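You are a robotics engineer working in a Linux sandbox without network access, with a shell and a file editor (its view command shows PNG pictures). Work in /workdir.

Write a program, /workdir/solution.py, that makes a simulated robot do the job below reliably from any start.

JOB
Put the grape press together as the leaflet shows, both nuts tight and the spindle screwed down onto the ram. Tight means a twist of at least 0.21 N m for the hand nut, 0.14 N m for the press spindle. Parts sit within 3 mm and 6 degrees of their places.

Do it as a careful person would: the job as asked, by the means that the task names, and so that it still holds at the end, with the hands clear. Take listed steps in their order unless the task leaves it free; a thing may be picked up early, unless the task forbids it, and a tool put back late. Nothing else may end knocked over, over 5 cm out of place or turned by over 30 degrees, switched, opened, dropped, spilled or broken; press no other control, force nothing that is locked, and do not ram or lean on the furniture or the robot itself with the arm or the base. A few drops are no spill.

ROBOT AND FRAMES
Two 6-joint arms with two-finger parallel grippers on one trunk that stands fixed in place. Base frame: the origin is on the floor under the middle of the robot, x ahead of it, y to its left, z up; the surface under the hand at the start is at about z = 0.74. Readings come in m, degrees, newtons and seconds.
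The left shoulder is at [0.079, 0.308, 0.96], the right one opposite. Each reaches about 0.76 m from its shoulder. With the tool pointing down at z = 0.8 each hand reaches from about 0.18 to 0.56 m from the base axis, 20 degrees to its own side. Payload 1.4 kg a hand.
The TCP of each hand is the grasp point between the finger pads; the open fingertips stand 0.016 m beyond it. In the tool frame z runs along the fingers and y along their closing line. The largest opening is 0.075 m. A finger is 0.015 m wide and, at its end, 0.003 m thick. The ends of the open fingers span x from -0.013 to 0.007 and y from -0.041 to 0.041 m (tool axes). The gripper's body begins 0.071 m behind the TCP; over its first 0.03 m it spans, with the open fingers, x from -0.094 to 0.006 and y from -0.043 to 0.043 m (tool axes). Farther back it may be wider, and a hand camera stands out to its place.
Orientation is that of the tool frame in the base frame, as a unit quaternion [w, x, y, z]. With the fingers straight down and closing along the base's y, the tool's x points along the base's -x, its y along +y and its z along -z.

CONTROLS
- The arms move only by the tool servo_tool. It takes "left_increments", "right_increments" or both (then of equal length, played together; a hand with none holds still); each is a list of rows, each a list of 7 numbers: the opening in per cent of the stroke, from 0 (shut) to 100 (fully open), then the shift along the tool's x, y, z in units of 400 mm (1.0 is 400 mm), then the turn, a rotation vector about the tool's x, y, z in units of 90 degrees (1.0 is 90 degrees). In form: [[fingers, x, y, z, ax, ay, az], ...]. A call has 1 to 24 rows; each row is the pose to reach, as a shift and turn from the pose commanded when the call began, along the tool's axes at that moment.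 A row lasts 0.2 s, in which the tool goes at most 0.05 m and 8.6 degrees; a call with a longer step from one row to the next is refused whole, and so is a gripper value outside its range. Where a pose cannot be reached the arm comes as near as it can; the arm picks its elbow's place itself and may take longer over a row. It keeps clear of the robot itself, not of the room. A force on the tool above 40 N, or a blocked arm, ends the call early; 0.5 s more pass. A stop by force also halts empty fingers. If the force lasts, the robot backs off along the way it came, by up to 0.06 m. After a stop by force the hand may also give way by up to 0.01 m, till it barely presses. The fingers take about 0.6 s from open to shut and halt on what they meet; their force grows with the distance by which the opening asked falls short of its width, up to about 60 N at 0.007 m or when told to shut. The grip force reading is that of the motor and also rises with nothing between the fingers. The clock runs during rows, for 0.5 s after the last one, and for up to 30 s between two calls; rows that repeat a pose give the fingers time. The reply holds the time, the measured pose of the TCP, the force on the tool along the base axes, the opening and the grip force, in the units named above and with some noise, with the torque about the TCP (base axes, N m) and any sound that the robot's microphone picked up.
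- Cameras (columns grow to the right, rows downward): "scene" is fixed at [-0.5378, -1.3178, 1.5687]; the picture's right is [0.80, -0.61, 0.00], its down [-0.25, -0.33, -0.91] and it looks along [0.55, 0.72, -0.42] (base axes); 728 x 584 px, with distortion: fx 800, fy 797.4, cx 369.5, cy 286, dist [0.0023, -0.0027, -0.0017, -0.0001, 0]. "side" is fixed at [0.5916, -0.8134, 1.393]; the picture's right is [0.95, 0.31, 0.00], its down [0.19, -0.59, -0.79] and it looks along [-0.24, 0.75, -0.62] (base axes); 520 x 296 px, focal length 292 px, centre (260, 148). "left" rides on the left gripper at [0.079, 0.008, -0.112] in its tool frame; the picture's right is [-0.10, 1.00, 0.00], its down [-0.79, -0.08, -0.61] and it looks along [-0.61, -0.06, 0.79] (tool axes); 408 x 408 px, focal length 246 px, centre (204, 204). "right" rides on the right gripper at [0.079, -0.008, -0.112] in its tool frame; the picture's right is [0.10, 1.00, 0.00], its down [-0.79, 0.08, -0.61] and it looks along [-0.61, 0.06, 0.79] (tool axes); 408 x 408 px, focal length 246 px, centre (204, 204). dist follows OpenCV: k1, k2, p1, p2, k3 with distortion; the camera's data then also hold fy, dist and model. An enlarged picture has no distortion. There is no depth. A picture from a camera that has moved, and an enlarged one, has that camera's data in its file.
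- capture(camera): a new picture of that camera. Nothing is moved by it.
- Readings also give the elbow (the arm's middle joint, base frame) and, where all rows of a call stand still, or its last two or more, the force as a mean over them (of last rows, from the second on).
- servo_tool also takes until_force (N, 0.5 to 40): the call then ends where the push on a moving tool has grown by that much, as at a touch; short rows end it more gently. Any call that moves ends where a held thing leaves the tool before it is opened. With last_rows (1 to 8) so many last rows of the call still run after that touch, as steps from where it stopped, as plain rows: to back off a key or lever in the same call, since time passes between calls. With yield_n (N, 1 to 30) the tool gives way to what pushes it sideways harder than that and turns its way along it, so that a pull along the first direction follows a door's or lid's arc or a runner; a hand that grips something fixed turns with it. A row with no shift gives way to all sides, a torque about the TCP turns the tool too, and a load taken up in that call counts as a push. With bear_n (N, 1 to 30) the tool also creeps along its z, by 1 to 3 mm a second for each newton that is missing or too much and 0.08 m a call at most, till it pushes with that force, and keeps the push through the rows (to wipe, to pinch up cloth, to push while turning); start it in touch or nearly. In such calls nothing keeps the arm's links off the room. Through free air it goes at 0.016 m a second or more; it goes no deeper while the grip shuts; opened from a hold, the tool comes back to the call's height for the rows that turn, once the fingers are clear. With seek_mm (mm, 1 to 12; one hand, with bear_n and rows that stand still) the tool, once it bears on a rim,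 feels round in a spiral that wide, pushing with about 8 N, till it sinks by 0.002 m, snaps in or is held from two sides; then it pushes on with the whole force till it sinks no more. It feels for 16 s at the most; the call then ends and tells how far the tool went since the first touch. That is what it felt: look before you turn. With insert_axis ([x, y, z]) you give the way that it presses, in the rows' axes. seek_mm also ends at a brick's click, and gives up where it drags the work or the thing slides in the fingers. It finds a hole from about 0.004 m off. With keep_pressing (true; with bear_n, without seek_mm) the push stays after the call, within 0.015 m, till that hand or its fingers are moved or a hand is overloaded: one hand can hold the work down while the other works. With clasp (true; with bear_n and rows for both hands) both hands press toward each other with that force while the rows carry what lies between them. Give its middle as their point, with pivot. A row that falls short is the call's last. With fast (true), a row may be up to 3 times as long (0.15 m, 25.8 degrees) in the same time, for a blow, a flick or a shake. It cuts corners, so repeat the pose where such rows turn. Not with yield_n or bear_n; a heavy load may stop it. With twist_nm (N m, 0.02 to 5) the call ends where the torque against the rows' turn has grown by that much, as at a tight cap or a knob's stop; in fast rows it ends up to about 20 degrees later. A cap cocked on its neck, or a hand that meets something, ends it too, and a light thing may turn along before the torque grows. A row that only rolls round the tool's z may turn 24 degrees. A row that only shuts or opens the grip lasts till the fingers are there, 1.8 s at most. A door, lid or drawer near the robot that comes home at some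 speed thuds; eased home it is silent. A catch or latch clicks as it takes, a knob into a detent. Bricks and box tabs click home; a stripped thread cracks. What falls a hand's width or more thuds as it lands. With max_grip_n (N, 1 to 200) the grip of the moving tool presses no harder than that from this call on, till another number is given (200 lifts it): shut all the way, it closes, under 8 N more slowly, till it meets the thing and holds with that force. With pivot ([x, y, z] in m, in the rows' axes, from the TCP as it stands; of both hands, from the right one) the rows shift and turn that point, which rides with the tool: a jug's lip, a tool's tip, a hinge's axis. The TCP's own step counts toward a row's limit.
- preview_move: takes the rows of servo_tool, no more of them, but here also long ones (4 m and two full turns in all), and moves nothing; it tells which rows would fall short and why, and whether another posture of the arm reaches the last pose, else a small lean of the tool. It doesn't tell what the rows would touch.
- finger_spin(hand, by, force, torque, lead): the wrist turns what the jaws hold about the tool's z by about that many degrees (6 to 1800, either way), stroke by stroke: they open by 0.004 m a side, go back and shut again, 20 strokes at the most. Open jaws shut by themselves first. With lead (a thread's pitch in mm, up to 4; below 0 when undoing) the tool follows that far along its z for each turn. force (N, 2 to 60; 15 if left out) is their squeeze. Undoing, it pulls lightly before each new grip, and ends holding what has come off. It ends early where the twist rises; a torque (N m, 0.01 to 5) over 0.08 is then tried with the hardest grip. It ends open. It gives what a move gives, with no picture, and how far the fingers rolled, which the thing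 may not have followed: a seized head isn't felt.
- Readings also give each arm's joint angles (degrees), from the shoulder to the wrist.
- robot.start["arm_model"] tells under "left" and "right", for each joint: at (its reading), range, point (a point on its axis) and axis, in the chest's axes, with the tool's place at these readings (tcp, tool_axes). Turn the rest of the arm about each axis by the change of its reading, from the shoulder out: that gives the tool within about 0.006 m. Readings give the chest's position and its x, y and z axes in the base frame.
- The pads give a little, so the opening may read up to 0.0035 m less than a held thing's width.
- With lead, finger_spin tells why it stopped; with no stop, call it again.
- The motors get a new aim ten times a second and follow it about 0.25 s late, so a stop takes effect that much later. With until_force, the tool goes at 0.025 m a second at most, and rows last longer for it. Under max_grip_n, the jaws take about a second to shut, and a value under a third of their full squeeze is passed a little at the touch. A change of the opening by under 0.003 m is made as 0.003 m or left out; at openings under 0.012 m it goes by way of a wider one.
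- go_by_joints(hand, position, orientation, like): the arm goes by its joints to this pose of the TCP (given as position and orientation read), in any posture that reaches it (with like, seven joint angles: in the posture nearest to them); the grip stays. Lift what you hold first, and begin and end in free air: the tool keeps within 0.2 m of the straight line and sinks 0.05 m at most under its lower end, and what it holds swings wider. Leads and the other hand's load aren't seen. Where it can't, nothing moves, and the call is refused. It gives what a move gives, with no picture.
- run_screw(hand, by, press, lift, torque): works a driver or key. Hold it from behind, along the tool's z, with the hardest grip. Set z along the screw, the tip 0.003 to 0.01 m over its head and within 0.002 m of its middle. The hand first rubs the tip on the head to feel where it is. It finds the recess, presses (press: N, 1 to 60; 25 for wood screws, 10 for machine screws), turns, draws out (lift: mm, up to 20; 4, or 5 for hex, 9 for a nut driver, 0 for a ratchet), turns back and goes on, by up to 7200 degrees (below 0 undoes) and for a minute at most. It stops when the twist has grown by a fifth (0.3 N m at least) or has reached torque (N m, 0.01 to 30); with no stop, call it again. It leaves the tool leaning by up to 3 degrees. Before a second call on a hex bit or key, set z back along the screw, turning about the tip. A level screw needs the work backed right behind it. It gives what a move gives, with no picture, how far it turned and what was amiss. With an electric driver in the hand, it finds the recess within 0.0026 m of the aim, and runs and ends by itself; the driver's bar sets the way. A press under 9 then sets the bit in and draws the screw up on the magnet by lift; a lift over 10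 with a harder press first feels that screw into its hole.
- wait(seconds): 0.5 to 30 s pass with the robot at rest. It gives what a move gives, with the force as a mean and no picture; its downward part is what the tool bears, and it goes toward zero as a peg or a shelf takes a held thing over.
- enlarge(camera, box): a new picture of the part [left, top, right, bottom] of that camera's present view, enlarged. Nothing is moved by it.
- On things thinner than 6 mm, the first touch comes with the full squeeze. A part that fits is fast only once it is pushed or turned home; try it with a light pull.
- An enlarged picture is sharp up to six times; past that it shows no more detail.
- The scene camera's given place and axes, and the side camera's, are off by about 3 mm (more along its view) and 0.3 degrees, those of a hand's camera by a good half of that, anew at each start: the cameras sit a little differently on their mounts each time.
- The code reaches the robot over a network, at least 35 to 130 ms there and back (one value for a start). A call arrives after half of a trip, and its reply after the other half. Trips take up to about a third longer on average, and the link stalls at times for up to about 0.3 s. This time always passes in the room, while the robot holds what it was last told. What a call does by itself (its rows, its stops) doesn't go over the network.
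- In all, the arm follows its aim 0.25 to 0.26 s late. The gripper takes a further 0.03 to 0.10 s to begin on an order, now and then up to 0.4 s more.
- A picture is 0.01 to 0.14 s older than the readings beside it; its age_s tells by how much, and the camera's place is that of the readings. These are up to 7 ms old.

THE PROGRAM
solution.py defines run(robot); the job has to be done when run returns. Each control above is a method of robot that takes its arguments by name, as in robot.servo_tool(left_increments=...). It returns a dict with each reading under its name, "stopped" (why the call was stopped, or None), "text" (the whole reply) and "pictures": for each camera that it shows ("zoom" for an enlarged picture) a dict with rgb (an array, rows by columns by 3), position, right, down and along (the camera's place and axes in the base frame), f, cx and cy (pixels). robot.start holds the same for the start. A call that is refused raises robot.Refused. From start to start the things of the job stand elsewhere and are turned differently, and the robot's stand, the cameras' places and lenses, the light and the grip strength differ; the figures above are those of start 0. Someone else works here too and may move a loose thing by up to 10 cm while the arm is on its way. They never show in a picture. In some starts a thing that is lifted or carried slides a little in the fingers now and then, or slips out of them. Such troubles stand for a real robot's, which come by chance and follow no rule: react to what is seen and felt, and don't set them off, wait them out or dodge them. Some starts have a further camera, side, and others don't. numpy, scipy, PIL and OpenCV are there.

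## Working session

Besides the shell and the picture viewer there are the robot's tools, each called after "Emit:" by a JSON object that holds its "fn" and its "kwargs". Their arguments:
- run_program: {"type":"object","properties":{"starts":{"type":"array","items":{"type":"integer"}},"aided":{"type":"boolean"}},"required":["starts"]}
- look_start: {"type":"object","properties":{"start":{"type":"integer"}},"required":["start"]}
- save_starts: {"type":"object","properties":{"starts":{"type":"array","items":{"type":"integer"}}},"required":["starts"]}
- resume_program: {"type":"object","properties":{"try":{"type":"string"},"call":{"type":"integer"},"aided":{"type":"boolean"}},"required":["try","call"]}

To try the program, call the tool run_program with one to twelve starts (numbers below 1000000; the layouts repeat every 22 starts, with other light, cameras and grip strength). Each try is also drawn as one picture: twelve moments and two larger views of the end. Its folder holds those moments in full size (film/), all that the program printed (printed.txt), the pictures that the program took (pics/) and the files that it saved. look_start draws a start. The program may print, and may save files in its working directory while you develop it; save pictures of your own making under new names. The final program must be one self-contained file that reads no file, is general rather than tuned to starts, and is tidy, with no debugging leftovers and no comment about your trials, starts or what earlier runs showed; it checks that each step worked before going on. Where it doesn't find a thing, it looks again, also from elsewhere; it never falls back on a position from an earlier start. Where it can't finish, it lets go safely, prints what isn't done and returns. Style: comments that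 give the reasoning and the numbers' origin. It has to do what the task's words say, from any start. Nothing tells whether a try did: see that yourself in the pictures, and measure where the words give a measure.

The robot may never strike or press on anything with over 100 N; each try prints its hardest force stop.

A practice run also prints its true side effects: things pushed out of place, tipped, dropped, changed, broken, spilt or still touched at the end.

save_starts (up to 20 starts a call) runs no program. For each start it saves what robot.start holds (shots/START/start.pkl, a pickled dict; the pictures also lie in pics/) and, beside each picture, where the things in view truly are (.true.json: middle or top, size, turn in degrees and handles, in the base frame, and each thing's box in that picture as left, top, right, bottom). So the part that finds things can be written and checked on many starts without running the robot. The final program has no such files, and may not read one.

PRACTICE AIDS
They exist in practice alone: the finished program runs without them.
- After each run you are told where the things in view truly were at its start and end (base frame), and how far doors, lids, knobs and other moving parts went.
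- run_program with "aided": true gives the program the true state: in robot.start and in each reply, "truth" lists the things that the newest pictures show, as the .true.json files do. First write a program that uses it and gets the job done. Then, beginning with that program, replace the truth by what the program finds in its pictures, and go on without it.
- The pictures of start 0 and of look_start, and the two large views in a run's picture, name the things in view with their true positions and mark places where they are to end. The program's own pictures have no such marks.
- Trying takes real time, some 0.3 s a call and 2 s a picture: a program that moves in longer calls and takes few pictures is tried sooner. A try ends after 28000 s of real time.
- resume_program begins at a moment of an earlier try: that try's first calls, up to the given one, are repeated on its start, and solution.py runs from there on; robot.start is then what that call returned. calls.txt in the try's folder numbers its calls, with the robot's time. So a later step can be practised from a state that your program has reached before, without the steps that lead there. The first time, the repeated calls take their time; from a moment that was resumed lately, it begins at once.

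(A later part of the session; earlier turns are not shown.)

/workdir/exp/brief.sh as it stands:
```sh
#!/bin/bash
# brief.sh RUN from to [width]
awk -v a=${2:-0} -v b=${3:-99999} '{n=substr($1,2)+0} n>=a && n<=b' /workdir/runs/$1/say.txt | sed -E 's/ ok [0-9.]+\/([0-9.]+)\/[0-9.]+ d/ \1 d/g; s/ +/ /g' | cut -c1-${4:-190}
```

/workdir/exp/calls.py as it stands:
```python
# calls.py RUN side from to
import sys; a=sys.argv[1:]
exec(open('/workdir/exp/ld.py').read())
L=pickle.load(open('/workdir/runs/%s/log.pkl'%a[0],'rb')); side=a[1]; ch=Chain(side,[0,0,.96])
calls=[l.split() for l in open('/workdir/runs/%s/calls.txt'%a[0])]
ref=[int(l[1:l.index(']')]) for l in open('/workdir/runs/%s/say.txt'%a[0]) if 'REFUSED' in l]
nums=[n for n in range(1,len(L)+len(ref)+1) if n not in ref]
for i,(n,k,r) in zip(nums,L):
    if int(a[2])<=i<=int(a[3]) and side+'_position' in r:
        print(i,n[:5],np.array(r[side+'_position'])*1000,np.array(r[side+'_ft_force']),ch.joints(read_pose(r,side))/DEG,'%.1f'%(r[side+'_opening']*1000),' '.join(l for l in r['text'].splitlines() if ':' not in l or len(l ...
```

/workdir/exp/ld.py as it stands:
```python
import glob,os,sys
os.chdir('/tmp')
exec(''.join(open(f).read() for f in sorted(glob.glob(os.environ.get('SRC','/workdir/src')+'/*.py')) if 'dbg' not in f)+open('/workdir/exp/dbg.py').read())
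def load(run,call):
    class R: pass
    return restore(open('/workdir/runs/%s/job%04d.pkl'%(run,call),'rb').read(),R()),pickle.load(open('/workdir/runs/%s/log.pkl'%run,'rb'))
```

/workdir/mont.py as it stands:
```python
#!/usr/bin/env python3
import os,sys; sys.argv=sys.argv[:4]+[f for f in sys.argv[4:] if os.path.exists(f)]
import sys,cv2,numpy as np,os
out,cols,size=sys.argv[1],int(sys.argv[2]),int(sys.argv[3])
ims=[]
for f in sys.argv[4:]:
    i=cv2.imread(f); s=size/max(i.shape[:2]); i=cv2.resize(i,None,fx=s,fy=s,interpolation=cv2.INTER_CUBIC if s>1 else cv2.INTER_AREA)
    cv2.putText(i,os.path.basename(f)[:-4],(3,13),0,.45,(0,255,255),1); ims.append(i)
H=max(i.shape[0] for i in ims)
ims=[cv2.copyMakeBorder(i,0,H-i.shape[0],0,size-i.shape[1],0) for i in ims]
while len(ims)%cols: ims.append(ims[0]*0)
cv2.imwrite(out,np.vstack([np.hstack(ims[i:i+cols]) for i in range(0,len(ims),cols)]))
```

```bash
cd /workdir; exp/brief.sh 041_start100 520 625 170 | grep -v "SURVEY"; exp/brief.sh 041_start81 160 180 170
```

```text
[520] study pan 0.88 d1.6, tube 0.90 d0.2, z:pan 0.86 d0.1, z:tube 0.95 d0.1 miss(-2.8 0.3 169.3|0.3 0.3 -0.0) err[ 0.7 -0.3 -1.2] t1
[522] settle (1.9 1.2 -0.3|-0.2 -0.4 0.2) 2 (-0.2 0.5 0.3|0.0 0.4 -0.0)
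[525] creep [0. 0. 8.] 3 lag -2.4 (-0.5 0.8 -2.4|-0.1 0.4 0.0)
[527] study pan 0.90 d0.5, tube 0.90 d0.1, z:pan 0.91 d0.1, z:tube 0.96 d0.1 miss(-0.2 2.4 158.0|0.3 0.3 -0.0) err[ 0.4 -0.3 -0.5] t0
[531] settle (0.4 -1.8 3.0|-0.2 -0.4 -0.1) 4 (-0.4 0.2 0.0|-0.0 0.0 0.1)
[533] study pan 0.86 d0.3, tube 0.92 d0.1, z:pan 0.88 d0.1, z:tube 0.96 d0.0 miss(1.0 0.3 161.3|-0.0 -0.2 -0.0) err[ 0.6 -0.7 -0.2] t0
[539] settle (-0.5 -0.6 -0.3|-0.1 0.2 0.0) 6 (-0.4 -0.7 -1.2|-0.2 0.4 -0.0)
[541] study pan 0.90 d0.3, tube 0.92 d0.1, z:pan 0.85 d0.1, z:tube 0.99 d0.0 miss(1.4 1.4 162.4|0.0 -0.4 -0.0) err[ 0.4 -0.6 -1.1] t0
[543] settle (-0.1 -1.6 -1.4|-0.2 0.3 -0.1) 2 (-0.2 -0.8 -0.8|0.2 0.1 -0.0)
[546] creep [ 0. 0. 10.8] 3 lag 0.6 (-0.2 -0.4 0.6|0.1 0.1 -0.1)
[552] creep [0. 0. 6.] 2 lag 1.1 (1.9 -0.7 1.1|-0.3 -0.6 -0.1)
[552] lower True (1.9 -0.7 0.1|-0.3 -0.6 -0.1)
[557] study pan 0.83 d1.7, tube 0.87 d1.1, z:pan 0.92 d0.1, z:tube 0.91 d0.1 miss(1.3 -1.8 -0.1|-0.6 -0.2 -0.0) err[ 1.4 -1.1 -0.6] t0
[558] GOAL spacer tube
[558] PICK left spacer tube at [197.9 553.7 813.5] cost 0.3 t=733
[561] travel 3 (1.2 -0.4 0.2|-0.3 0.2 -0.0)
[563] study tube 0.87 d0.5, z:tube 0.92 d0.3 tilt0
[564] settle (0.6 0.2 -1.0|0.3 -0.2 -0.0) 0 (0.6 0.2 -1.0|0.3 -0.2 -0.0)
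[566] study tube 0.89 d0.1, z:tube 0.93 d0.1 tilt0
[566] settle (1.0 0.9 -0.6|0.4 -0.0 -0.1) 0 (1.0 0.9 -0.6|0.4 -0.0 -0.1)
[567] settle (0.2 0.5 -1.3|0.4 -0.2 0.1) 0 (0.2 0.5 -1.3|0.4 -0.2 0.1)
[572] study tube 0.93 d1.2, z:tube 0.93 d0.4 tilt1
[572] held (2.4 -0.1 0.9|-0.1 1.1 0.1) open 17.9 tilt 30
[572] PUT left spacer tube pan [313. 142.9 753. ] t=754
[574] travel 2 (0.7 -1.0 -1.8|-0.0 0.1 -0.2)
[576] study pan 0.92 d2.6, tube 0.88 d0.2, z:pan 0.95 d0.3, z:tube 0.92 d0.2 miss(2.0 0.7 184.1|0.1 -0.2 -0.0) err[ 0.4 -0.8 -0.4] t0
[577] settle (1.0 -0.1 -2.3|0.1 0.1 0.0) 0 (1.0 -0.1 -2.3|0.1 0.1 0.0)
[579] study pan 0.92 d0.6, tube 0.85 d0.2, z:pan 0.88 d0.1, z:tube 0.94 d0.1 miss(-0.9 1.7 170.9|0.0 -0.1 -0.0) err[ 0.4 -0.9 -0.6] t0
[582] creep [0. 0. 8.] 3 lag -0.9 (0.3 -0.7 -0.9|0.1 -0.0 -0.1)
[584] study pan 0.92 d0.3, tube 0.86 d0.2, z:pan 0.93 d0.1, z:tube 0.93 d0.1 miss(-0.3 -0.1 159.7|0.1 -0.0 0.0) err[ 0.6 -1.4 -0.8] t0
[587] creep [ 0. 0. 10.8] 3 lag -1.5 (-0.5 -0.6 -1.5|0.2 0.2 -0.0)
[591] lower False (3.2 -1.5 35.5|-1.0 -1.4 -0.1)
[593] TROUBLE something holds the left arm up
[595] GOAL spacer tube
[595] PUT left spacer tube None [255. 180. 740.] t=788
[596] STOP stopped in row 13 (left hand): the force on the tool passed its limit at 43 N (the readings are from after the stop); the commanded pose is now the measured on
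[596] TROUBLE the left arm was stopped: stopped in row 13 (left hand): the force on the tool passed its limit at 43 N (the readings are from after the stop); the commande
[598] GOAL spacer tube
[598] PUT left spacer tube None [255. 110. 740.] t=819
[600] STOP stopped in row 8 (left hand): the force on the tool passed its limit at 48 N (the readings are from after the stop); the commanded pose is now the measured one
[600] TROUBLE the left arm was stopped: stopped in row 8 (left hand): the force on the tool passed its limit at 48 N (the readings are from after the stop); the commanded
[603] GOAL spacer tube
[603] PUT left spacer tube pan [312.7 142.8 753. ] t=852
[605] travel 2 (-27.2 12.4 -57.5|4.6 12.9 1.8)
[607] study pan no 0.43/0.41/0.24 d0.0, tube 0.75 d0.6, z:pan no 0.36/0.28/0.09 d0.0, z:tube no 0.68/0.74/0.91 d0.0 miss(-24.8 47.6 128.0|11.4 7.7 -0.0) err[-39.9 20.5 76
[608] TROUBLE something holds the left arm up
[610] LOSE spacer tube [249.2 174.5 913.8]
[610] GOAL spacer tube
[611] travel 1 (-2.0 0.1 -2.8|0.4 0.7 -0.0)
[613] fallen spacer tube 20s (406, 150, 858, 79) (223, 150, 789, 158) (216, 156, 789, 158) true (195, 176, 825, 4) (393, 155, 810, 4)
[614] confirm spacer tube False 0.85/0.82/0.96 z 0.64/0.93 e0.33 [407. 147. 856.] tilt 77 [14.2 -8. 45.6] 
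[615] confirm spacer tube False 0.93/0.82/0.90 z 0.60/0.90 e0.53 [218. 157. 794.] tilt 23 [ 23.5 -19.4 -31.3] 
[616] travel 1 (0.9 1.4 -1.5|0.4 0.2 0.1)
[618] fallen spacer tube 18s (424, 175, 857, 132) (435, 176, 853, 124) (430, 178, 859, 57) true (195, 176, 825, 4) (393, 155, 810, 4)
[619] confirm spacer tube False 1.00/0.89/0.97 z 0.54/0.97 e0.47 [422. -43. 777.] tilt 94 [ 29.1 -198.4 -32.9] 
[620] confirm spacer tube False 1.00/0.78/0.97 z 0.55/0.97 e0.19 [458. -51. 802.] tilt 109 [ 64.6 -205.8 -8.2] 
[621] confirm spacer tube False 0.85/0.70/0.97 z 0.56/0.96 e0.32 [440. 64. 884.] tilt 147 [ 46.8 -90.6 73.6] 
[622] travel 1 (-0.8 -0.5 -0.8|-0.2 -0.1 0.1)
[624] fallen spacer tube 11s (201, 159, 790, 163) (201, 161, 795, 17) (428, -30, 796, 58) true (195, 176, 825, 4) (393, 155, 810, 4)
[625] confirm spacer tube False 1.00/0.81/0.97 z 0.63/0.97 e0.61 [428. -33. 796.] tilt 59 [ 34.7 -187.9 -14. ] 
[170] STOP stopped in row 1 (left hand): the arm was blocked; the commanded pose is now the measured one
[170] TROUBLE the left arm was stopped: stopped in row 1 (left hand): the arm was blocked; the commanded pose is now the measured one
[174] SURVEY missing ['spacer holder', 'spacer tube', 'spacer tube']
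[174] GOAL strainer dish
[174] SURVEY missing ['spacer holder', 'spacer tube', 'spacer tube']
[174] TUG left [266.4 333.8 740.5] -140.64994238376795 [ 1. 0.1 -0. ]
[175] travel 1 (-0.4 0.3 -0.4|-0.0 0.6 -0.2)
[177] study pan no 0.40/0.69/0.98 d0.0, z:pan no 0.40/0.68/0.98 d0.0 tilt0
[177] LOSE pan [257.4 345.2 826.7]
[177] TROUBLE the pan isn't seen where it should be
[180] travel 2 (-0.7 -1.2 -0.8|-0.1 -0.3 -0.0)
```

```bash
cd /workdir; exp/brief.sh 041_start80 455 600 160 | grep -v "SURVEY\|travel\|settle" | sed -E 's/(pan|ram|half|stap|dish) [0-9.]+ d[0-9.]+,? ?//g; s/z://g' | tail -48; python3 exp/hist.py 041_start95; grep -n "DISH\|GOAL ram\|GOAL staple" runs/041_start95/say.txt; python3 exp/calls.py 041_start100 left 587 596 | cut -c1-200
```

```text
[473] PUT right ram pan [414.6 -89.1 756.9] t=657
[475] study pan no 0.00/0.00/0.00 d0.0, miss(-1.7 -1.1 -0.4|-0.3 -0.0 0.0) err[ 0.4 0.2 -0.5] t0
[477] creep [-2.8 1.9 -1.6] 2 lag 0.7 (-0.8 0.3 0.2|0.2 -0.1 -0.1)
[479] study pan no 0.01/0.74/0.71 d0.0, miss(1.0 0.6 1.5|0.2 0.4 0.0) err[ 1.2 2. -1.6] t3
[488] study pan no 0.01/0.78/0.55 d0.0, miss(-3.1 2.2 0.7|-0.0 0.7 0.0) err[0.4 0.8 0.6] t0
[489] PICK right ram at [414.1 -92.7 807. ] cost 0.0 t=671
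[492] study tilt0
[497] study tilt0
[500] PUT right ram pan [414.3 -88.2 756.9] t=683
[502] study pan no 0.01/0.00/0.00 d0.0, miss(-2.9 3.9 -0.4|0.2 0.2 0.0) err[ 0.3 -0.2 -0.5] t0
[504] creep [-2. -4.1 -1.6] 2 lag 0.9 (-0.1 -0.6 -0.8|0.0 -0.2 -0.2)
[506] study pan no 0.00/0.00/0.00 d0.0, miss(-0.8 0.5 -0.2|0.0 -0.1 0.0) err[ 0.5 -0.1 -0.3] t0
[512] study miss(-0.5 -0.2 1.0|-0.3 0.2 0.0) err[0.4 0.7 0.9] t0
[517] study miss(2.3 1.6 0.6|-0.1 0.0 -0.5) err[ 0.6 -1.1 -0.8] t0
[519] study pan no 0.00/0.00/0.00 d0.0, miss(1.6 2.9 0.3|-0.2 0.1 0.0) err[ 0.9 -0.4 -1. ] t0
[521] study miss(-0.5 -0.0 -0.3|0.1 -0.0 0.0) err[ 2.7 2. -0.8] t0
[521] PICK right basket half at [377.8 -88.9 795.6] cost 0.3 t=704
[526] study tilt0
[529] study tilt0
[531] PUT right basket half pan [414.5 -88.6 753. ] t=727
[533] study miss(1.5 2.7 0.2|-0.3 0.5 -2.8) err[ 1.4 -0.7 -1.6] t1
[534] creep [-3.2 -0.2 -1.6] 1 lag 1.8 (-1.4 -1.1 -1.0|-0.2 0.3 -0.3)
[536] study miss(1.4 1.5 -0.4|0.3 -0.3 -0.0) err[ 1.1 -0.7 -1.7] t0
[546] study miss(0.5 1.9 -0.3|0.0 0.0 0.1) err[ 0.7 -0.4 -0.8] t0
[547] DISH True 0.5 1.5 2.0
[551] study miss(0.4 1.3 0.6|-0.1 -0.1 7.0) err[ 0.5 -0.8 -0.8] t0
[553] study pan no 0.00/0.00/0.00 d0.0, miss(-0.9 2.0 0.6|-0.2 0.1 1.7) err[ 0.4 0.4 -0.8] t0
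[555] study miss(-0.5 0.0 -0.3|0.1 -0.0 0.0) err[ 2.7 2. -0.8] t0
[555] DISH False 0.5 1.4 1.7
[555] GOAL staple
[555] PICK right staple at [416.1 -14.3 828.2] cost 0.1 t=749
[559] study tilt0
[562] study tilt0
[570] PUT right staple pan [415.3 -12.2 809. ] t=771
[572] study pan no 0.00/0.00/0.00 d0.0, miss(-1.2 1.4 1.0|-0.1 -0.3 2.8) err[ 0.9 0. -1.3] t0
[573] creep [ 1.5 -1.5 -0.2] 1 lag 0.5 (0.9 0.2 0.3|-0.0 -0.4 0.1)
[575] study pan no 0.01/0.87/0.70 d0.0, miss(-0.9 0.5 1.5|0.3 0.2 0.0) err[ 0.4 0.1 -0.9] t1
[582] study pan no 0.01/0.82/0.70 d0.0, miss(-0.4 1.0 0.7|0.4 0.4 -0.6) err[ 0.9 -0.3 -0.7] t0
[582] GOAL staple
[582] PICK right staple at [ 413.6 -166.6 828.2] cost 0.0 t=779
[587] study tilt0
[590] study tilt0
[594] PUT right staple pan [ 414.2 -165. 809. ] t=800
[596] study pan no 0.00/0.00/0.00 d0.0, miss(0.5 1.5 0.6|-0.6 -0.3 7.6) err[ 0.4 -0.2 -0.8] t0
[597] STOP stopped (right hand): the held thing left the tool; the commanded pose is now the measured one
[597] TROUBLE the right arm was stopped: stopped (right hand): the held thing left the tool; the commanded pose is now the measured one
[599] LOSE staple [ 423.7 -156.7 832.5]
[600] GOAL staple
041_start95
  [115] dish 0.2 0.1 0
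  [174] h+ 0.2 0.1 0
  [224] h- -0.4 2.3 0
  [277] st- 0.3 0.7 0
  [375] st+ 1.1 -0.6 0
  [429] ram 1.2 -0.0 0
  [439] ram 4.2 -0.5 0
  [456] dish -2.3 3.6 0 | h- -2.4 2.7 -1 | st- -3.5 2.3 -2 | ram 0.4 1.1 0
  [464] ram -0.9 -0.7 0
  [488] st+ -0.9 -0.2 3 | st- -1.5 2.0 1
  [503] h- -0.4 2.3 0 | st+ 0.3 0.6 0 | st- -0.3 2.8 -5
128:[230] DISH False 0.2 0.3 1.5
130:[230] GOAL staple
155:[283] GOAL staple
203:[388] DISH False 0.4 0.4 1.3
205:[388] GOAL ram
266:[506] DISH True 0.2 0.4 1.8
273:[514] DISH False 0.2 0.9 1.8
587 go_by [ 304.   135.2 1003.3] [-0.6  0.4  0. ] [-32.5 -11.6 111.5  51.7   3.9   4.8] 17.9 
588 servo [304.8 135.1 971.8] [ 1.1 -0.9  0.5] [-32.4 -11.9 119.1  43.9   4.1   4.8] 17.9 
589 servo [304.5 134.8 933.3] [0.3 0.1 0.6] [-32.6 -10.4 126.7  35.1   3.9   5. ] 17.9 
590 servo [305.5 134.6 897.8] [ 0.9 -0.5  1.2] [-32.4  -7.9 133.1  26.    4.2   4.9] 9.6 
591 servo [306.7 133.8 890.1] [-12.8   9.5  30.7] [-32.3  -8.1 135.7  22.    4.3   4.9] 9.6 chest axes: [[1.0, 0.0, 0.0007], [0.0, 1.0, -0.0001], [-0.0007, 0.0001, 1.0]]
592 servo [306.2 133.4 894.8] [  1.4  -2.  -10.4] [-32.4  -9.  135.5  22.6   4.4   5. ] 9.6 
593 servo [271.8 149.6 966. ] [ -1.    2.3 -27.9] [-32.   -6.2 113.   59.1   6.2   3.5] 9.9 chest axes: [[1.0, 0.0, -0.0003], [0.0, 1.0, -0.0002], [0.0003, 0.0002, 1.0]]
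594 go_by [252.7 159.4 944.4] [ -1.6   0.  -17.7] [-31.9  -3.9 115.8  60.9   6.7   2.4] 9.9 chest axes: [[1.0, 0.0, -0.0001], [0.0, 1.0, -0.0001], [0.0001, 0.0001, 1.0]]
595 servo [252.7 159.5 944.3] [ -2.1   0.6 -17. ] [-31.9  -3.8 115.8  61.    6.7   2.4] 9.6 chest axes: [[1.0, 0.0, -0.0001], [0.0, 1.0, -0.0001], [0.0001, 0.0001, 1.0]]
596 servo [221.8 165.4 906.5] [-2.8  0.2  2.3] [-27.2 -23.8 141.6  41.3  22.9  27.8] 9.9 stopped in row 13 (left hand): the force on the tool passed its limit at 43 N (the readings are from after the
```

```bash
cd /workdir; ls runs/041_start100/film/; python3 mont.py mine/m.png 2 500 runs/041_start100/ov0583.jpg runs/041_start100/ov0584.jpg; grep -h "DISH" runs/041_start*/say.txt | wc -l; for r in runs/041_start*; do echo $r $(grep -c "PICK.*staple" $r/say.txt) $(grep -c "PICK.*half" $r/say.txt) $(grep -c "PICK.* ram" $r/say.txt) $(grep DISH $r/say.txt | cut -d' ' -f3-6 | tr '\n' ';'); done
```

```text
00_0s.png
01_88s.png
02_161s.png
03_319s.png
04_485s.png
05_738s.png
06_1030s.png
07_1283s.png
08_1579s.png
09_2173s.png
10_2684s.png
11_3218s.png
40
runs/041_start100 4 3 1 False 0.3 0.2 1.2;True 0.3 0.3 3.2;False 0.3 0.2 2.1;False 0.5 0.8 2.1;False 0.4 0.7 2.4;
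runs/041_start112 4 3 1 False 1.2 1.3 0.5;False 1.4 1.5 1.5;False 1.4 1.3 1.4;
runs/041_start80 16 4 3 False 0.5 1.4 0.3;False 0.2 1.2 0.7;True 0.5 1.5 2.0;False 0.5 1.4 1.7;
runs/041_start81 2 3 2 False 0.5 0.3 0.3;False 0.1 0.4 0.2;False 0.1 0.4 0.2;
runs/041_start82 3 3 1 False 0.6 0.9 0.6;False 1.2 0.3 0.7;False 1.0 0.1 0.5;
runs/041_start83 2 3 2 False 1.0 0.9 1.3;False 1.2 1.1 1.5;False 1.2 1.0 1.5;
runs/041_start84 2 2 2 False 1.2 0.8 0.8;False 1.2 0.8 0.9;False 1.1 0.6 0.4;
runs/041_start85 2 3 1 False 0.5 0.7 1.0;False 1.7 0.2 0.5;False 1.2 0.3 0.6;
runs/041_start88 3 2 1 False 1.2 0.7 0.8;False 1.0 0.8 0.9;False 1.0 1.1 1.3;
runs/041_start89 2 2 1 False 0.9 1.1 0.5;False 1.0 0.8 0.4;False 0.9 0.6 0.2;
runs/041_start94 4 3 1 False 0.8 0.5 0.6;False 0.8 0.5 0.8;False 0.9 0.6 0.9;
runs/041_start95 3 3 2 False 0.2 0.3 1.5;False 0.4 0.4 1.3;True 0.2 0.4 1.8;False 0.2 0.9 1.8;
```

View /workdir/mine/m.png

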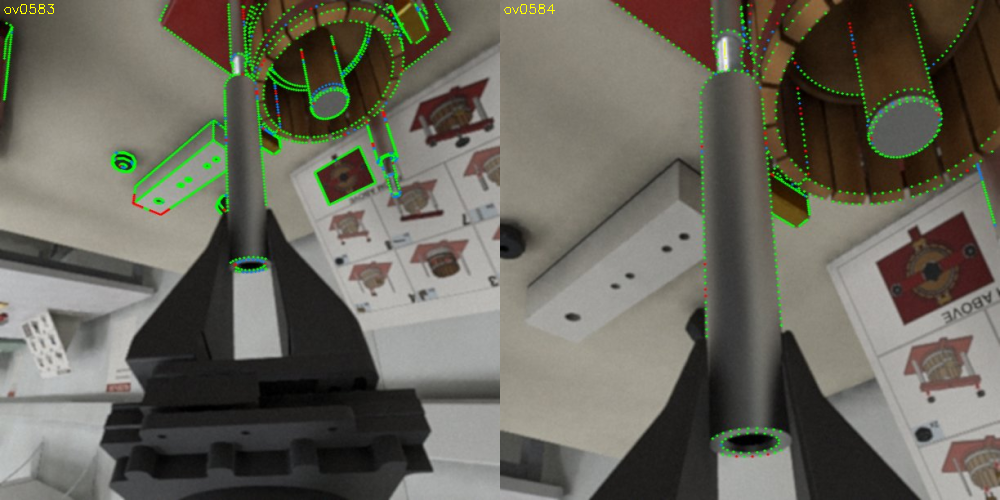

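```bash
cd /workdir && wc -l src/*.py && cat src/i_work.py
```

```text
   131 src/a_math.py
   292 src/b_arm.py
   355 src/c_shapes.py
   319 src/d_vision.py
   138 src/e_kinds.py
   124 src/f_belief.py
   586 src/g_world.py
   313 src/h_plan.py
   425 src/i_work.py
   379 src/j_job.py
  3062 total


# ---------------------------------------------------------------------------
# What a hand can do
# ---------------------------------------------------------------------------
FULL_GRIP = 200         # as max_grip_n, no limit
WRIST_FRICTION = 0.08   # N m; the most that the twist reads while a knob turns freely
CREEP = 3.6 * MM        # a step in tight spots
# How the tool has to stand for a spot to be in the middle of the picture's free part: the spot's distance
# from the shoulder, the tool's distance, its height and its lean. The tallest thing's top is at 1.0 m.
VANTAGE = np.array([[0.15, 0.18, 1.0, -8], [0.2, 0.2, 1.0, -3], [0.37, 0.29, 1.02, 10], [0.555, 0.38, 1.05, 22],
                    [0.67, 0.47, 1.05, 25]])
PARKED = 62, 0.2, 1.03, 10
TUG = 25 * MM           # how far the pan's rod is drawn at a time


def dragged(pose, rod, drawn):
    """The pan's pose once a rod has been drawn aside. A plate of this size swings about a point half as far beyond its middle."""
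    lever = (rod - pose[:3, 3]) * (X + Y) * 1.5
    return shift(*drawn) @ turn(np.cross(lever, drawn) / (lever @ lever), rod) @ pose


class Worker:
    def __init__(self, world, planner, hand):
        self.world, self.planner, self.hand, self.arm = world, planner, hand, hand.arm
        self.parked = False
        self.gripped = 0        # the opening with which the part in the hand was taken

    @property
    def held(self):
        return next((thing for thing in self.world.known() if thing.parent is self.hand), None)

    # --- moving

    def joints(self, poses):
        """What the joints read when the tool truly is at these poses."""
        q = self.arm.joints(np.array(poses)) - self.hand.offset
        if slack(q).min() < -SPARE_RANGE:
            raise Trouble(f"the {self.arm.side} arm doesn't reach")
        self.parked = False
        return q

    def reachable(self, T):
        """The pose or, where a joint would pass the end of its range, one that keeps the TCP's place by turning a little."""
        q, low, high = self.arm.joints(T), LOWEST + self.hand.offset - SPARE_RANGE + STIR, HIGHEST + self.hand.offset + SPARE_RANGE - STIR
        if (q == np.clip(q, low, high)).all():
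            return T
        near = self.arm.tool(least_squares(lambda q: gap(self.arm.tool(q), T) * [1, 1, 1, 0.03, 0.03, 0.03],
                                           np.clip(q, low, high), bounds=(low, high)).x)
        return near if norm(gap(near, T)[:3]) < 1 * MM and norm(gap(near, T)[3:]) < (2 if self.held else 8) * DEG else T

    def slide(self, T, step=10 * MM):
        """Takes the tool straight to a pose, by `step` a row. It strays by a few mm."""
        way = gap(self.hand.pose, T)
        count = math.ceil(max(norm(way[:3]), 0.15 * norm(way[3:]), 1e-6) / step)
        self.arm.follow(self.joints([self.reachable(nudged(self.hand.pose, way * (k + 1) / count)) for k in range(count)]))

    def creep(self, T, way):
        """Takes the tool from `way` off a pose to that pose, in steps that each correct the last.

        Returns how far it is left behind. The arm is soft, so if something is in the way the tool just
        lags, pushing with about a newton for every 3 mm; what is then learnt of its friction is void.
        """
        learnt, lag = (self.arm.band.copy(), self.arm.band_doubt.copy()), 0
        for share in np.linspace(1, 0, math.ceil(norm(way) / CREEP) + 1)[1:]:
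            self.arm.step(self.joints(shift(*way * share) @ T))
            lag = gap(T, self.hand.pose)[:3] @ unit(way)
            if lag > share * norm(way) + 1.6 * CREEP:
                break
        self.arm.band, self.arm.band_doubt = learnt
        return lag

    def settle(self, T, within, tip=(0, 0, 0)):
        self.arm.settle(self.joints(T), within, tip)

    def travel(self, q):
        around, load = Surroundings(self.world, self.hand), (max(self.arm.opening, self.arm.width), self.held)
        self.parked = False
        try:
            way = around.path(q, *load)
        except Trouble:
            if around.clearance(self.hand.q[None], *load)[0] < ROOM / 2:
                # Hemmed in, the hand can only go up; the next try starts from there.
                self.slide(shift(0, 0, 30 * MM) @ self.hand.pose, 5 * MM)
            raise
        for via in way:
            for run in around.paced(self.hand.q, via, *load):
                self.arm.follow(run - self.hand.offset)

    def roomy(self, T, thing=None):
        """The nearest pose over T, straight up or up toward the shoulder, with room to come and go and the thing in sight."""
        inward = unit((self.arm.base - T[:3, 3]) * (X + Y))
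        around, best = Surroundings(self.world, self.hand), []
        for way in (Z, Z + 0.5 * inward, Z + 1.5 * inward):
            rises = np.arange(0, 0.12, 0.008) / norm(way)
            poses = np.array([shift(*way * rise) @ T for rise in rises])
            q = self.arm.joints(poses)
            room = around.clearance(q, max(self.arm.opening, self.arm.width), self.held)
            reached = slack(q - self.hand.offset) > min(2 * DEG, slack(q[0] - self.hand.offset) - DEG)
            passable = np.minimum.accumulate(reached & (room > min(room[0], 5 * MM) - 1.5 * MM))
            merit = np.minimum(room, ROOM) - 0.05 * rises * norm(way) ** 2
            merit += [ROOM * (not thing or self.world.in_sight(self.hand, pose, thing)) for pose in poses]
            best += zip(merit[passable], poses[passable])
        return max(best, key=lambda entry: entry[0])[1]

    def rise(self):
        T = self.roomy(self.hand.pose)
        if norm(gap(self.hand.pose, T)) > 4 * MM and slack(self.arm.q) > -SPARE_RANGE:
            self.slide(T)

    def retreat(self):
        """Gets the hand out of wherever a step has failed, and checks that it still holds its part."""
        self.arm.relax()
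        if self.held:
            self.arm.fingers(0)
            if self.arm.opening < self.gripped / 2:
                self.world.lose(self.held)
                self.arm.carry(0)
        elif self.arm.width == 0:
            self.arm.fingers(self.arm.opening + GAP)
        if not self.held and Surroundings(self.world, self.hand).clearance(self.hand.q[None], self.arm.opening)[0] < ROOM / 2:
            with contextlib.suppress(Trouble):
                self.slide(self.hand.pose @ shift(0, 0, -REACH_IN), 7 * MM)
        self.rise()

    def posture(self, heading, distance, height, lean):
        yaw = self.arm.sign * heading * DEG
        place = self.arm.base[:2] + distance * radial(yaw / DEG)[:2]
        return self.hand.within_range(self.arm.joints(placed(*place, height, yaw) @ turn(Y * (180 - lean) * DEG)), DEG)

    def park(self):
        if not self.parked:
            self.rise()
            self.travel(self.posture(*PARKED))
            self.parked = True

    # --- looking

    def scout(self, spot):
        """Looks at a spot on the table for the things that are missing."""
        x, y, _ = spot - self.arm.base
        heading = np.clip(self.arm.sign * math.atan2(y, x) / DEG, -65, 125)
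        if not self.held:
            self.arm.width = 10 * MM
        self.rise()
        self.travel(self.posture(heading, *(np.interp(math.hypot(x, y), VANTAGE[:, 0], row) for row in VANTAGE.T[1:])))
        self.world.look(self.hand)
        self.world.search(self.hand)

    def overlook(self, thing):
        """The posture that looks down on a thing most steeply, and its lean; None if there is none."""
        x, y, _ = thing.middle - self.arm.base
        around, camera = Surroundings(self.world, self.hand), self.world.cameras[self.hand].local
        for lean, distance in itertools.product(range(-5, 41, 5), (0.26, 0.3, 0.34)):
            T = turn(Z * math.atan2(y, x)) @ turn(Y * (180 - lean) * DEG)
            # High in the picture, the line of sight is steepest.
            q = self.arm.joints(shift(*thing.middle - apply(T @ camera, unit((0, -0.45, 1)) * distance)) @ T)
            if slack(q - self.hand.offset) > 4 * DEG and around.clearance(q[None], self.arm.opening)[0] > ROOM:
                return q, lean
        return None

    def glance(self, thing, place=None, margin=0.012):
        """Measures a thing closely, and with it what it is to be put on. Returns the things that were seen."""
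        points = apply(thing.pose, thing.shape.skin)
        base = [other for other in self.world.known([thing]) if place and place.owner and other.root is place.owner.root]
        if place and place.guided:
            points = np.vstack([points, points - Z * 0.02])
        return self.world.look(self.hand, base + [thing], np.vstack([points + margin, points - margin]))

    def study(self, thing, place=None):
        """A glance that has to show where the thing is."""
        world = self.world
        seen = self.glance(thing, place)
        for swing in (12, 35):
            if thing not in seen and thing.held:
                # It may have slid, or swung about the line between the pads.
                world.belief.loosen(thing, along_own(thing.pose, spread((4, 1, 4), (3, swing, 3)), self.hand.pose))
                seen = self.glance(thing, place, 0.025)
        if thing not in seen:
            if thing.known and not thing.held:
                world.lose(thing)
            raise Trouble(f"the {thing.kind.name} isn't seen where it should be")
        # Its place may be out of the picture, as long as other things there tell where it is.
        if place and place.owner:
            told = any(other.root is place.owner.root for other in seen - {thing})
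            if not place.owner.known or world.doubt(thing, place.owner) > (4 if told else 2) * MM:
                raise Trouble(f"the {place.owner.kind.name} isn't seen where it should be")

    # --- taking and putting

    def best_turn(self, thing, place, grip):
        costs = self.planner.rate(self.hand, thing, place, [grip], spare=0.15)[0]
        if costs.min() == np.inf:
            raise Trouble(f"no room for the hand at the {thing.kind.name}")
        return thing.kind.turns[costs.argmin()]

    def reach_for(self, thing, grip, spin):
        """Brings the open fingers round a thing. `spin` is the one of its equal turns to take it by."""
        def target(back):
            return thing.place.pose @ spin @ grip.pose @ shift(0, 0, -back)

        planned, known = target(0), self.world.known()
        self.arm.width = Surroundings(self.world, self.hand).opening(planned, grip.width)
        self.travel(self.arm.joints(self.roomy(target(REACH_IN), thing)))
        self.study(thing)
        if len(self.world.known()) < len(known) or norm(gap(planned, target(0)) * [1, 1, 1, 0.1, 0.1, 0.1]) > 20 * MM:
            raise Trouble("something has been moved")
        if Surroundings(self.world, self.hand, [thing]).clearance(self.arm.joints(target(0)[None]), self.arm.width) < -2 * MM:
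            raise Trouble(f"no room for the hand at the {thing.kind.name}")
        self.slide(target(REACH_IN))
        self.settle(target(REACH_IN), 1.5 * MM)
        # Where the thing is hidden from here, the things that hide it tell where it is.
        (self.study if self.world.in_sight(self.hand, self.hand.pose, thing) else self.glance)(thing)
        self.settle(target(REACH_IN), 2 * MM)
        if thing.place.wobble == TOTTERS:
            # A brush of a finger would knock it over, and small steps stray less than a slide.
            self.creep(target(0), gap(target(0), target(REACH_IN))[:3])
        else:
            self.slide(target(0), 5 * MM)
        self.settle(target(0), (1.2 if grip.bite > 7 else 0.8) * MM)

    def grasp(self, thing, grip):
        self.reach_for(thing, grip, self.best_turn(thing, thing.place, grip))
        self.arm.fingers(0, max_grip_n=FULL_GRIP)
        if abs(self.arm.opening - grip.square.width + 1.5 * MM) > 5 * MM:
            self.let_go(grip.width)
            if not thing.socket:
                self.world.lose(thing)
            raise Trouble(f"the fingers didn't shut on the {thing.kind.name} as they should")
        self.world.grasp(self.hand, thing, grip.square)
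        self.gripped = self.arm.opening

    def pick(self, thing, grip):
        place = thing.place
        self.grasp(thing, grip)
        start, last = self.hand.pose, 0 * Z
        for stop in place.way[::-1] if place.owner and not place.guided else place.way[:1]:
            if norm(stop - last) < 15 * MM:
                self.creep(shift(*stop) @ start, last - stop)
            else:
                self.slide(shift(*stop) @ start, 8 * MM)
            last = stop
        self.rise()
        self.glance(thing)

    def let_go(self, width, touching=True):
        """Opens the fingers and draws them back."""
        self.arm.carry(0)
        if touching:
            self.arm.relax()
        self.arm.fingers(width + GAP)
        self.slide(self.hand.pose @ shift(0, 0, -REACH_IN), 7 * MM)

    def put(self, thing, place, upset=lambda: False, bias=0 * Z):
        """Takes what the hand holds to a place, or `bias` off it, and leaves it there unless the pictures show the press `upset`."""
        spin = self.best_turn(thing, place, thing.grip)

        def target(stop):
            return shift(*stop) @ place.pose @ spin @ thing.grip.pose

        def error(stop):
            off = gap(self.hand.pose @ inv(thing.grip.pose), shift(*stop) @ place.pose @ spin)
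            return max(norm(off[:2]), abs(off[2]) / 2, thing.shape.radius * abs(off[5]), 0.04 * norm(off[3:]))

        def line_up(stop, within):
            for _ in range(4):
                self.study(thing, place)
                if upset():
                    raise Trouble("a part has been pushed out of its place")
                if (seen := error(stop)) < within:
                    break
                self.settle(target(stop), 0.8 * within, thing.local[:3, 3])
                # Over a short way the readings are as good as another look.
                if seen < 2.6 * within and error(stop) < 1.4 * within:
                    break

        def go_in(aside):
            stops, last = list(zip(place.way + aside, place.stops[:, 2])), None
            if place.guided and place.hovers:
                stops[-1] = place.way[-1], place.stops[-1, 2]
            if place.near(thing):
                stops, last = stops[-1:], gap(target(0 * Z), self.hand.pose)[:3]
            for stop, within in stops:
                if last is None or (norm(last - stop) > 15 * MM and not place.guided):
                    self.slide(target(stop), 8 * MM)
                    self.settle(target(stop), within, thing.local[:3, 3])
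                elif self.creep(target(stop), last - stop) > CREEP * (1 + place.guided):
                    return False
                line_up(stop, within)
                last = stop
            # Whatever a part could catch on is over 10 mm high, but for the spindle's hole, which is 8 mm deep.
            return place.hovers or self.lower(target(aside), last - aside, (4 if thing.kind is SPINDLE else 6) * MM)

        if not place.near(thing):
            self.travel(self.arm.joints(self.roomy(target(place.way[0]))))
        self.study(thing, place)
        # What the pictures say may be off, most of all along the line of sight, so later tries aim a little aside.
        sight = unit(gap(self.world.cameras[self.hand].pose, place.pose)[:3] * (X + Y))
        asides = np.array([(0, 0), (0, 0), (1.5, 0), (-1.5, 0), (0, 1.2), (0, -1.2), (3, 0), (-3, 0)]) * MM
        for aside in asides @ [sight, np.cross(Z, sight)] if place.guided else [bias] * 3:
            if go_in(aside):
                break
            self.slide(shift(0, 0, 8 * MM) @ self.hand.pose, 4 * MM)
        else:
            self.slide(target(place.way[0]), 8 * MM)
            raise Trouble(f"the {thing.kind.name} doesn't go down into its place")
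        width = thing.grip.width
        self.world.release(thing, place)
        if place.wobble == TOTTERS:
            # The fingers keep as far from it as other things let them.
            width = Surroundings(self.world, self.hand).opening(self.hand.pose, width) - GAP
        self.let_go(width, not place.hovers)
        if place.wobble == TOPPLES:
            self.world.lose(thing)
        else:
            self.study(thing, place)
            self.world.bed(thing, place)
        self.rise()

    def set_down(self, shunned=()):
        """Gets rid of what the hand holds, away from the `shunned` things if it can."""
        place = self.planner.haven(self.held, shunned)
        if place:
            self.put(self.held, place)
        else:
            self.abandon()

    def abandon(self):
        """Lowers what the hand holds onto whatever is under it, and lets go."""
        thing, width = self.held, self.held.grip.width
        height = max(apply(thing.pose, thing.shape.skin)[:, 2].min() - TABLE, 0) + CREEP
        with contextlib.suppress(Trouble):
            self.creep(shift(0, 0, -height) @ self.hand.pose, Z * height)
        self.world.lose(thing)
        self.let_go(width)

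    def lower(self, T, way, short):
        """Lowers a part from `way` over its seat until it stands on it. False if it is held up over `short` above."""
        height = norm(way)
        if height > 25 * MM:
            if self.creep(shift(*way - Z * 3 * CREEP) @ T, Z * 3 * CREEP) > 1.3 * CREEP:
                return False
            # From here on the rod leads it.
            for height in np.linspace(height - 3 * CREEP, 5 * MM, 2 + int(height / 0.05))[1:]:
                self.slide(shift(*unit(way) * height) @ T, 6 * MM)
                if gap(T, self.hand.pose)[2] > height + 10 * MM:
                    return False
        # Pushed farther than this, the soft wrist would slide the part aside.
        beyond = 1 * MM
        return self.creep(shift(0, 0, -beyond) @ T, unit(way) * (height + beyond)) < beyond + short

    def tug(self, pan, grip, way):
        """Draws the pan a little that way by one of its rods."""
        self.reach_for(pan, grip, UPRIGHT)
        self.clutch(pan, FULL_GRIP)
        start, drawn, force = self.hand.pose, 0 * Z, 3
        # The pan slides at some 10 N. The joints are commanded as far ahead as that force bends them, so that
        # it acts along the table and a little upward, and doesn't press the pan down.
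        while norm(drawn) < TUG and force < 22:
            q = self.joints(shift(*drawn + way * CREEP) @ start)
            bend = (way + 0.2 * Z) * force @ self.arm.jacobian(q)[:3] / STIFFNESS
            self.arm.send(self.arm.rows_through([self.arm.lead([q])[-1] + bend]))
            before, drawn = drawn, gap(start, self.hand.pose)[:3] * (X + Y)
            force += 2 * ((drawn - before) @ way < CREEP / 2)
        pan.local = dragged(pan.local, start[:3, 3], drawn)
        self.world.belief.loosen(pan, pan.play(5, 4))
        self.let_go(grip.width)
        self.study(pan)
        self.rise()

    def clutch(self, thing, force):
        """Shuts the fingers on a thing that stays where it is."""
        self.arm.fingers(0, max_grip_n=force)
        if abs(self.arm.opening - thing.kind.grips[0].width) > 4 * MM:
            raise Trouble(f"the fingers didn't shut on the {thing.kind.name} as they should")

    # --- screwing

    def screw(self, thing, thread, grip, angles):
        """Turns a knob down its thread in strokes through `angles`, until it is tight."""
        def poses(angles):
            top, left = thing.place.pose, max(0, thread.miss(thing)[2])
            sunk = np.clip(thread.pitch * (angles[0] - angles) / math.tau, 0, left)
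            axis = placed(*thread.pose[:2, 3], top[2, 3], yaw_of(top))
            return [axis @ placed(0, 0, -down, angle) @ grip.pose for down, angle in zip(sunk, angles)]

        def stiff(path):
            # The pads' friction is about 1, so they slip at half as much again as the twist that is asked for.
            self.clutch(thing, max(6, 1.5 * thread.torque / thing.kind.grips[0].width))
            return self.arm.follow(self.joints(path[1:]), twist_nm=0.3) or self.arm.torque[2] > 1.5 * WRIST_FRICTION

        def tight(path):
            # A grip of several times that doesn't creep, so at rest the reading tells the twist, to within the wrist's friction.
            self.clutch(thing, 6.7 * thread.torque / thing.kind.grips[0].width)
            for T in path[1:]:
                self.arm.follow(self.joints([T]))
                if self.arm.torque[2] > 1.6 * thread.torque + WRIST_FRICTION:
                    return True
            return False

        self.reach_for(thing, grip, turn(Z * angles[0]))
        turns = max(0, thread.miss(thing)[2]) / thread.pitch
        down = False
        for stroke in range(int(1.5 * turns * math.tau / (angles[0] - angles[-1])) + 6):
            run = angles[0] - np.arange(0, 40, 2.5) * DEG if down else angles
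            path = poses(run)
            thread.tight, down = (tight(path), False) if down else (False, stiff(path))
            reached = np.argmin([norm(gap(T, self.hand.pose)[3:]) for T in path])
            thing.local = thing.local @ placed(0, 0, gap(path[0], path[reached])[2], run[reached] - run[0])
            self.world.belief.loosen(thing, spread((0.1, 0.1, 0.3 * thread.pitch / MM), (0.1, 0.1, 20)))
            thread.start.local = shift(0, 0, thread.miss(thing)[2]) @ thread.local
            if thread.tight:
                break
            self.arm.relax()
            self.arm.fingers(grip.width + GAP)
            self.arm.follow(self.joints(poses(run[reached::-1])))
            if stroke % 3 == 2 and thing in self.glance(thing, thread):
                down |= thread.miss(thing)[2] < 0.2 * MM
            self.settle(poses(angles)[0], (1.2 if down else 2.5) * MM)
        self.let_go(grip.width)
        self.glance(thing, thread)
        self.rise()
        thread.tight = thread.tight and thread.miss(thing)[2] < 3 * MM
        if not thread.tight:
            raise Trouble(f"the {thing.kind.name} doesn't get tight on its seat")
```

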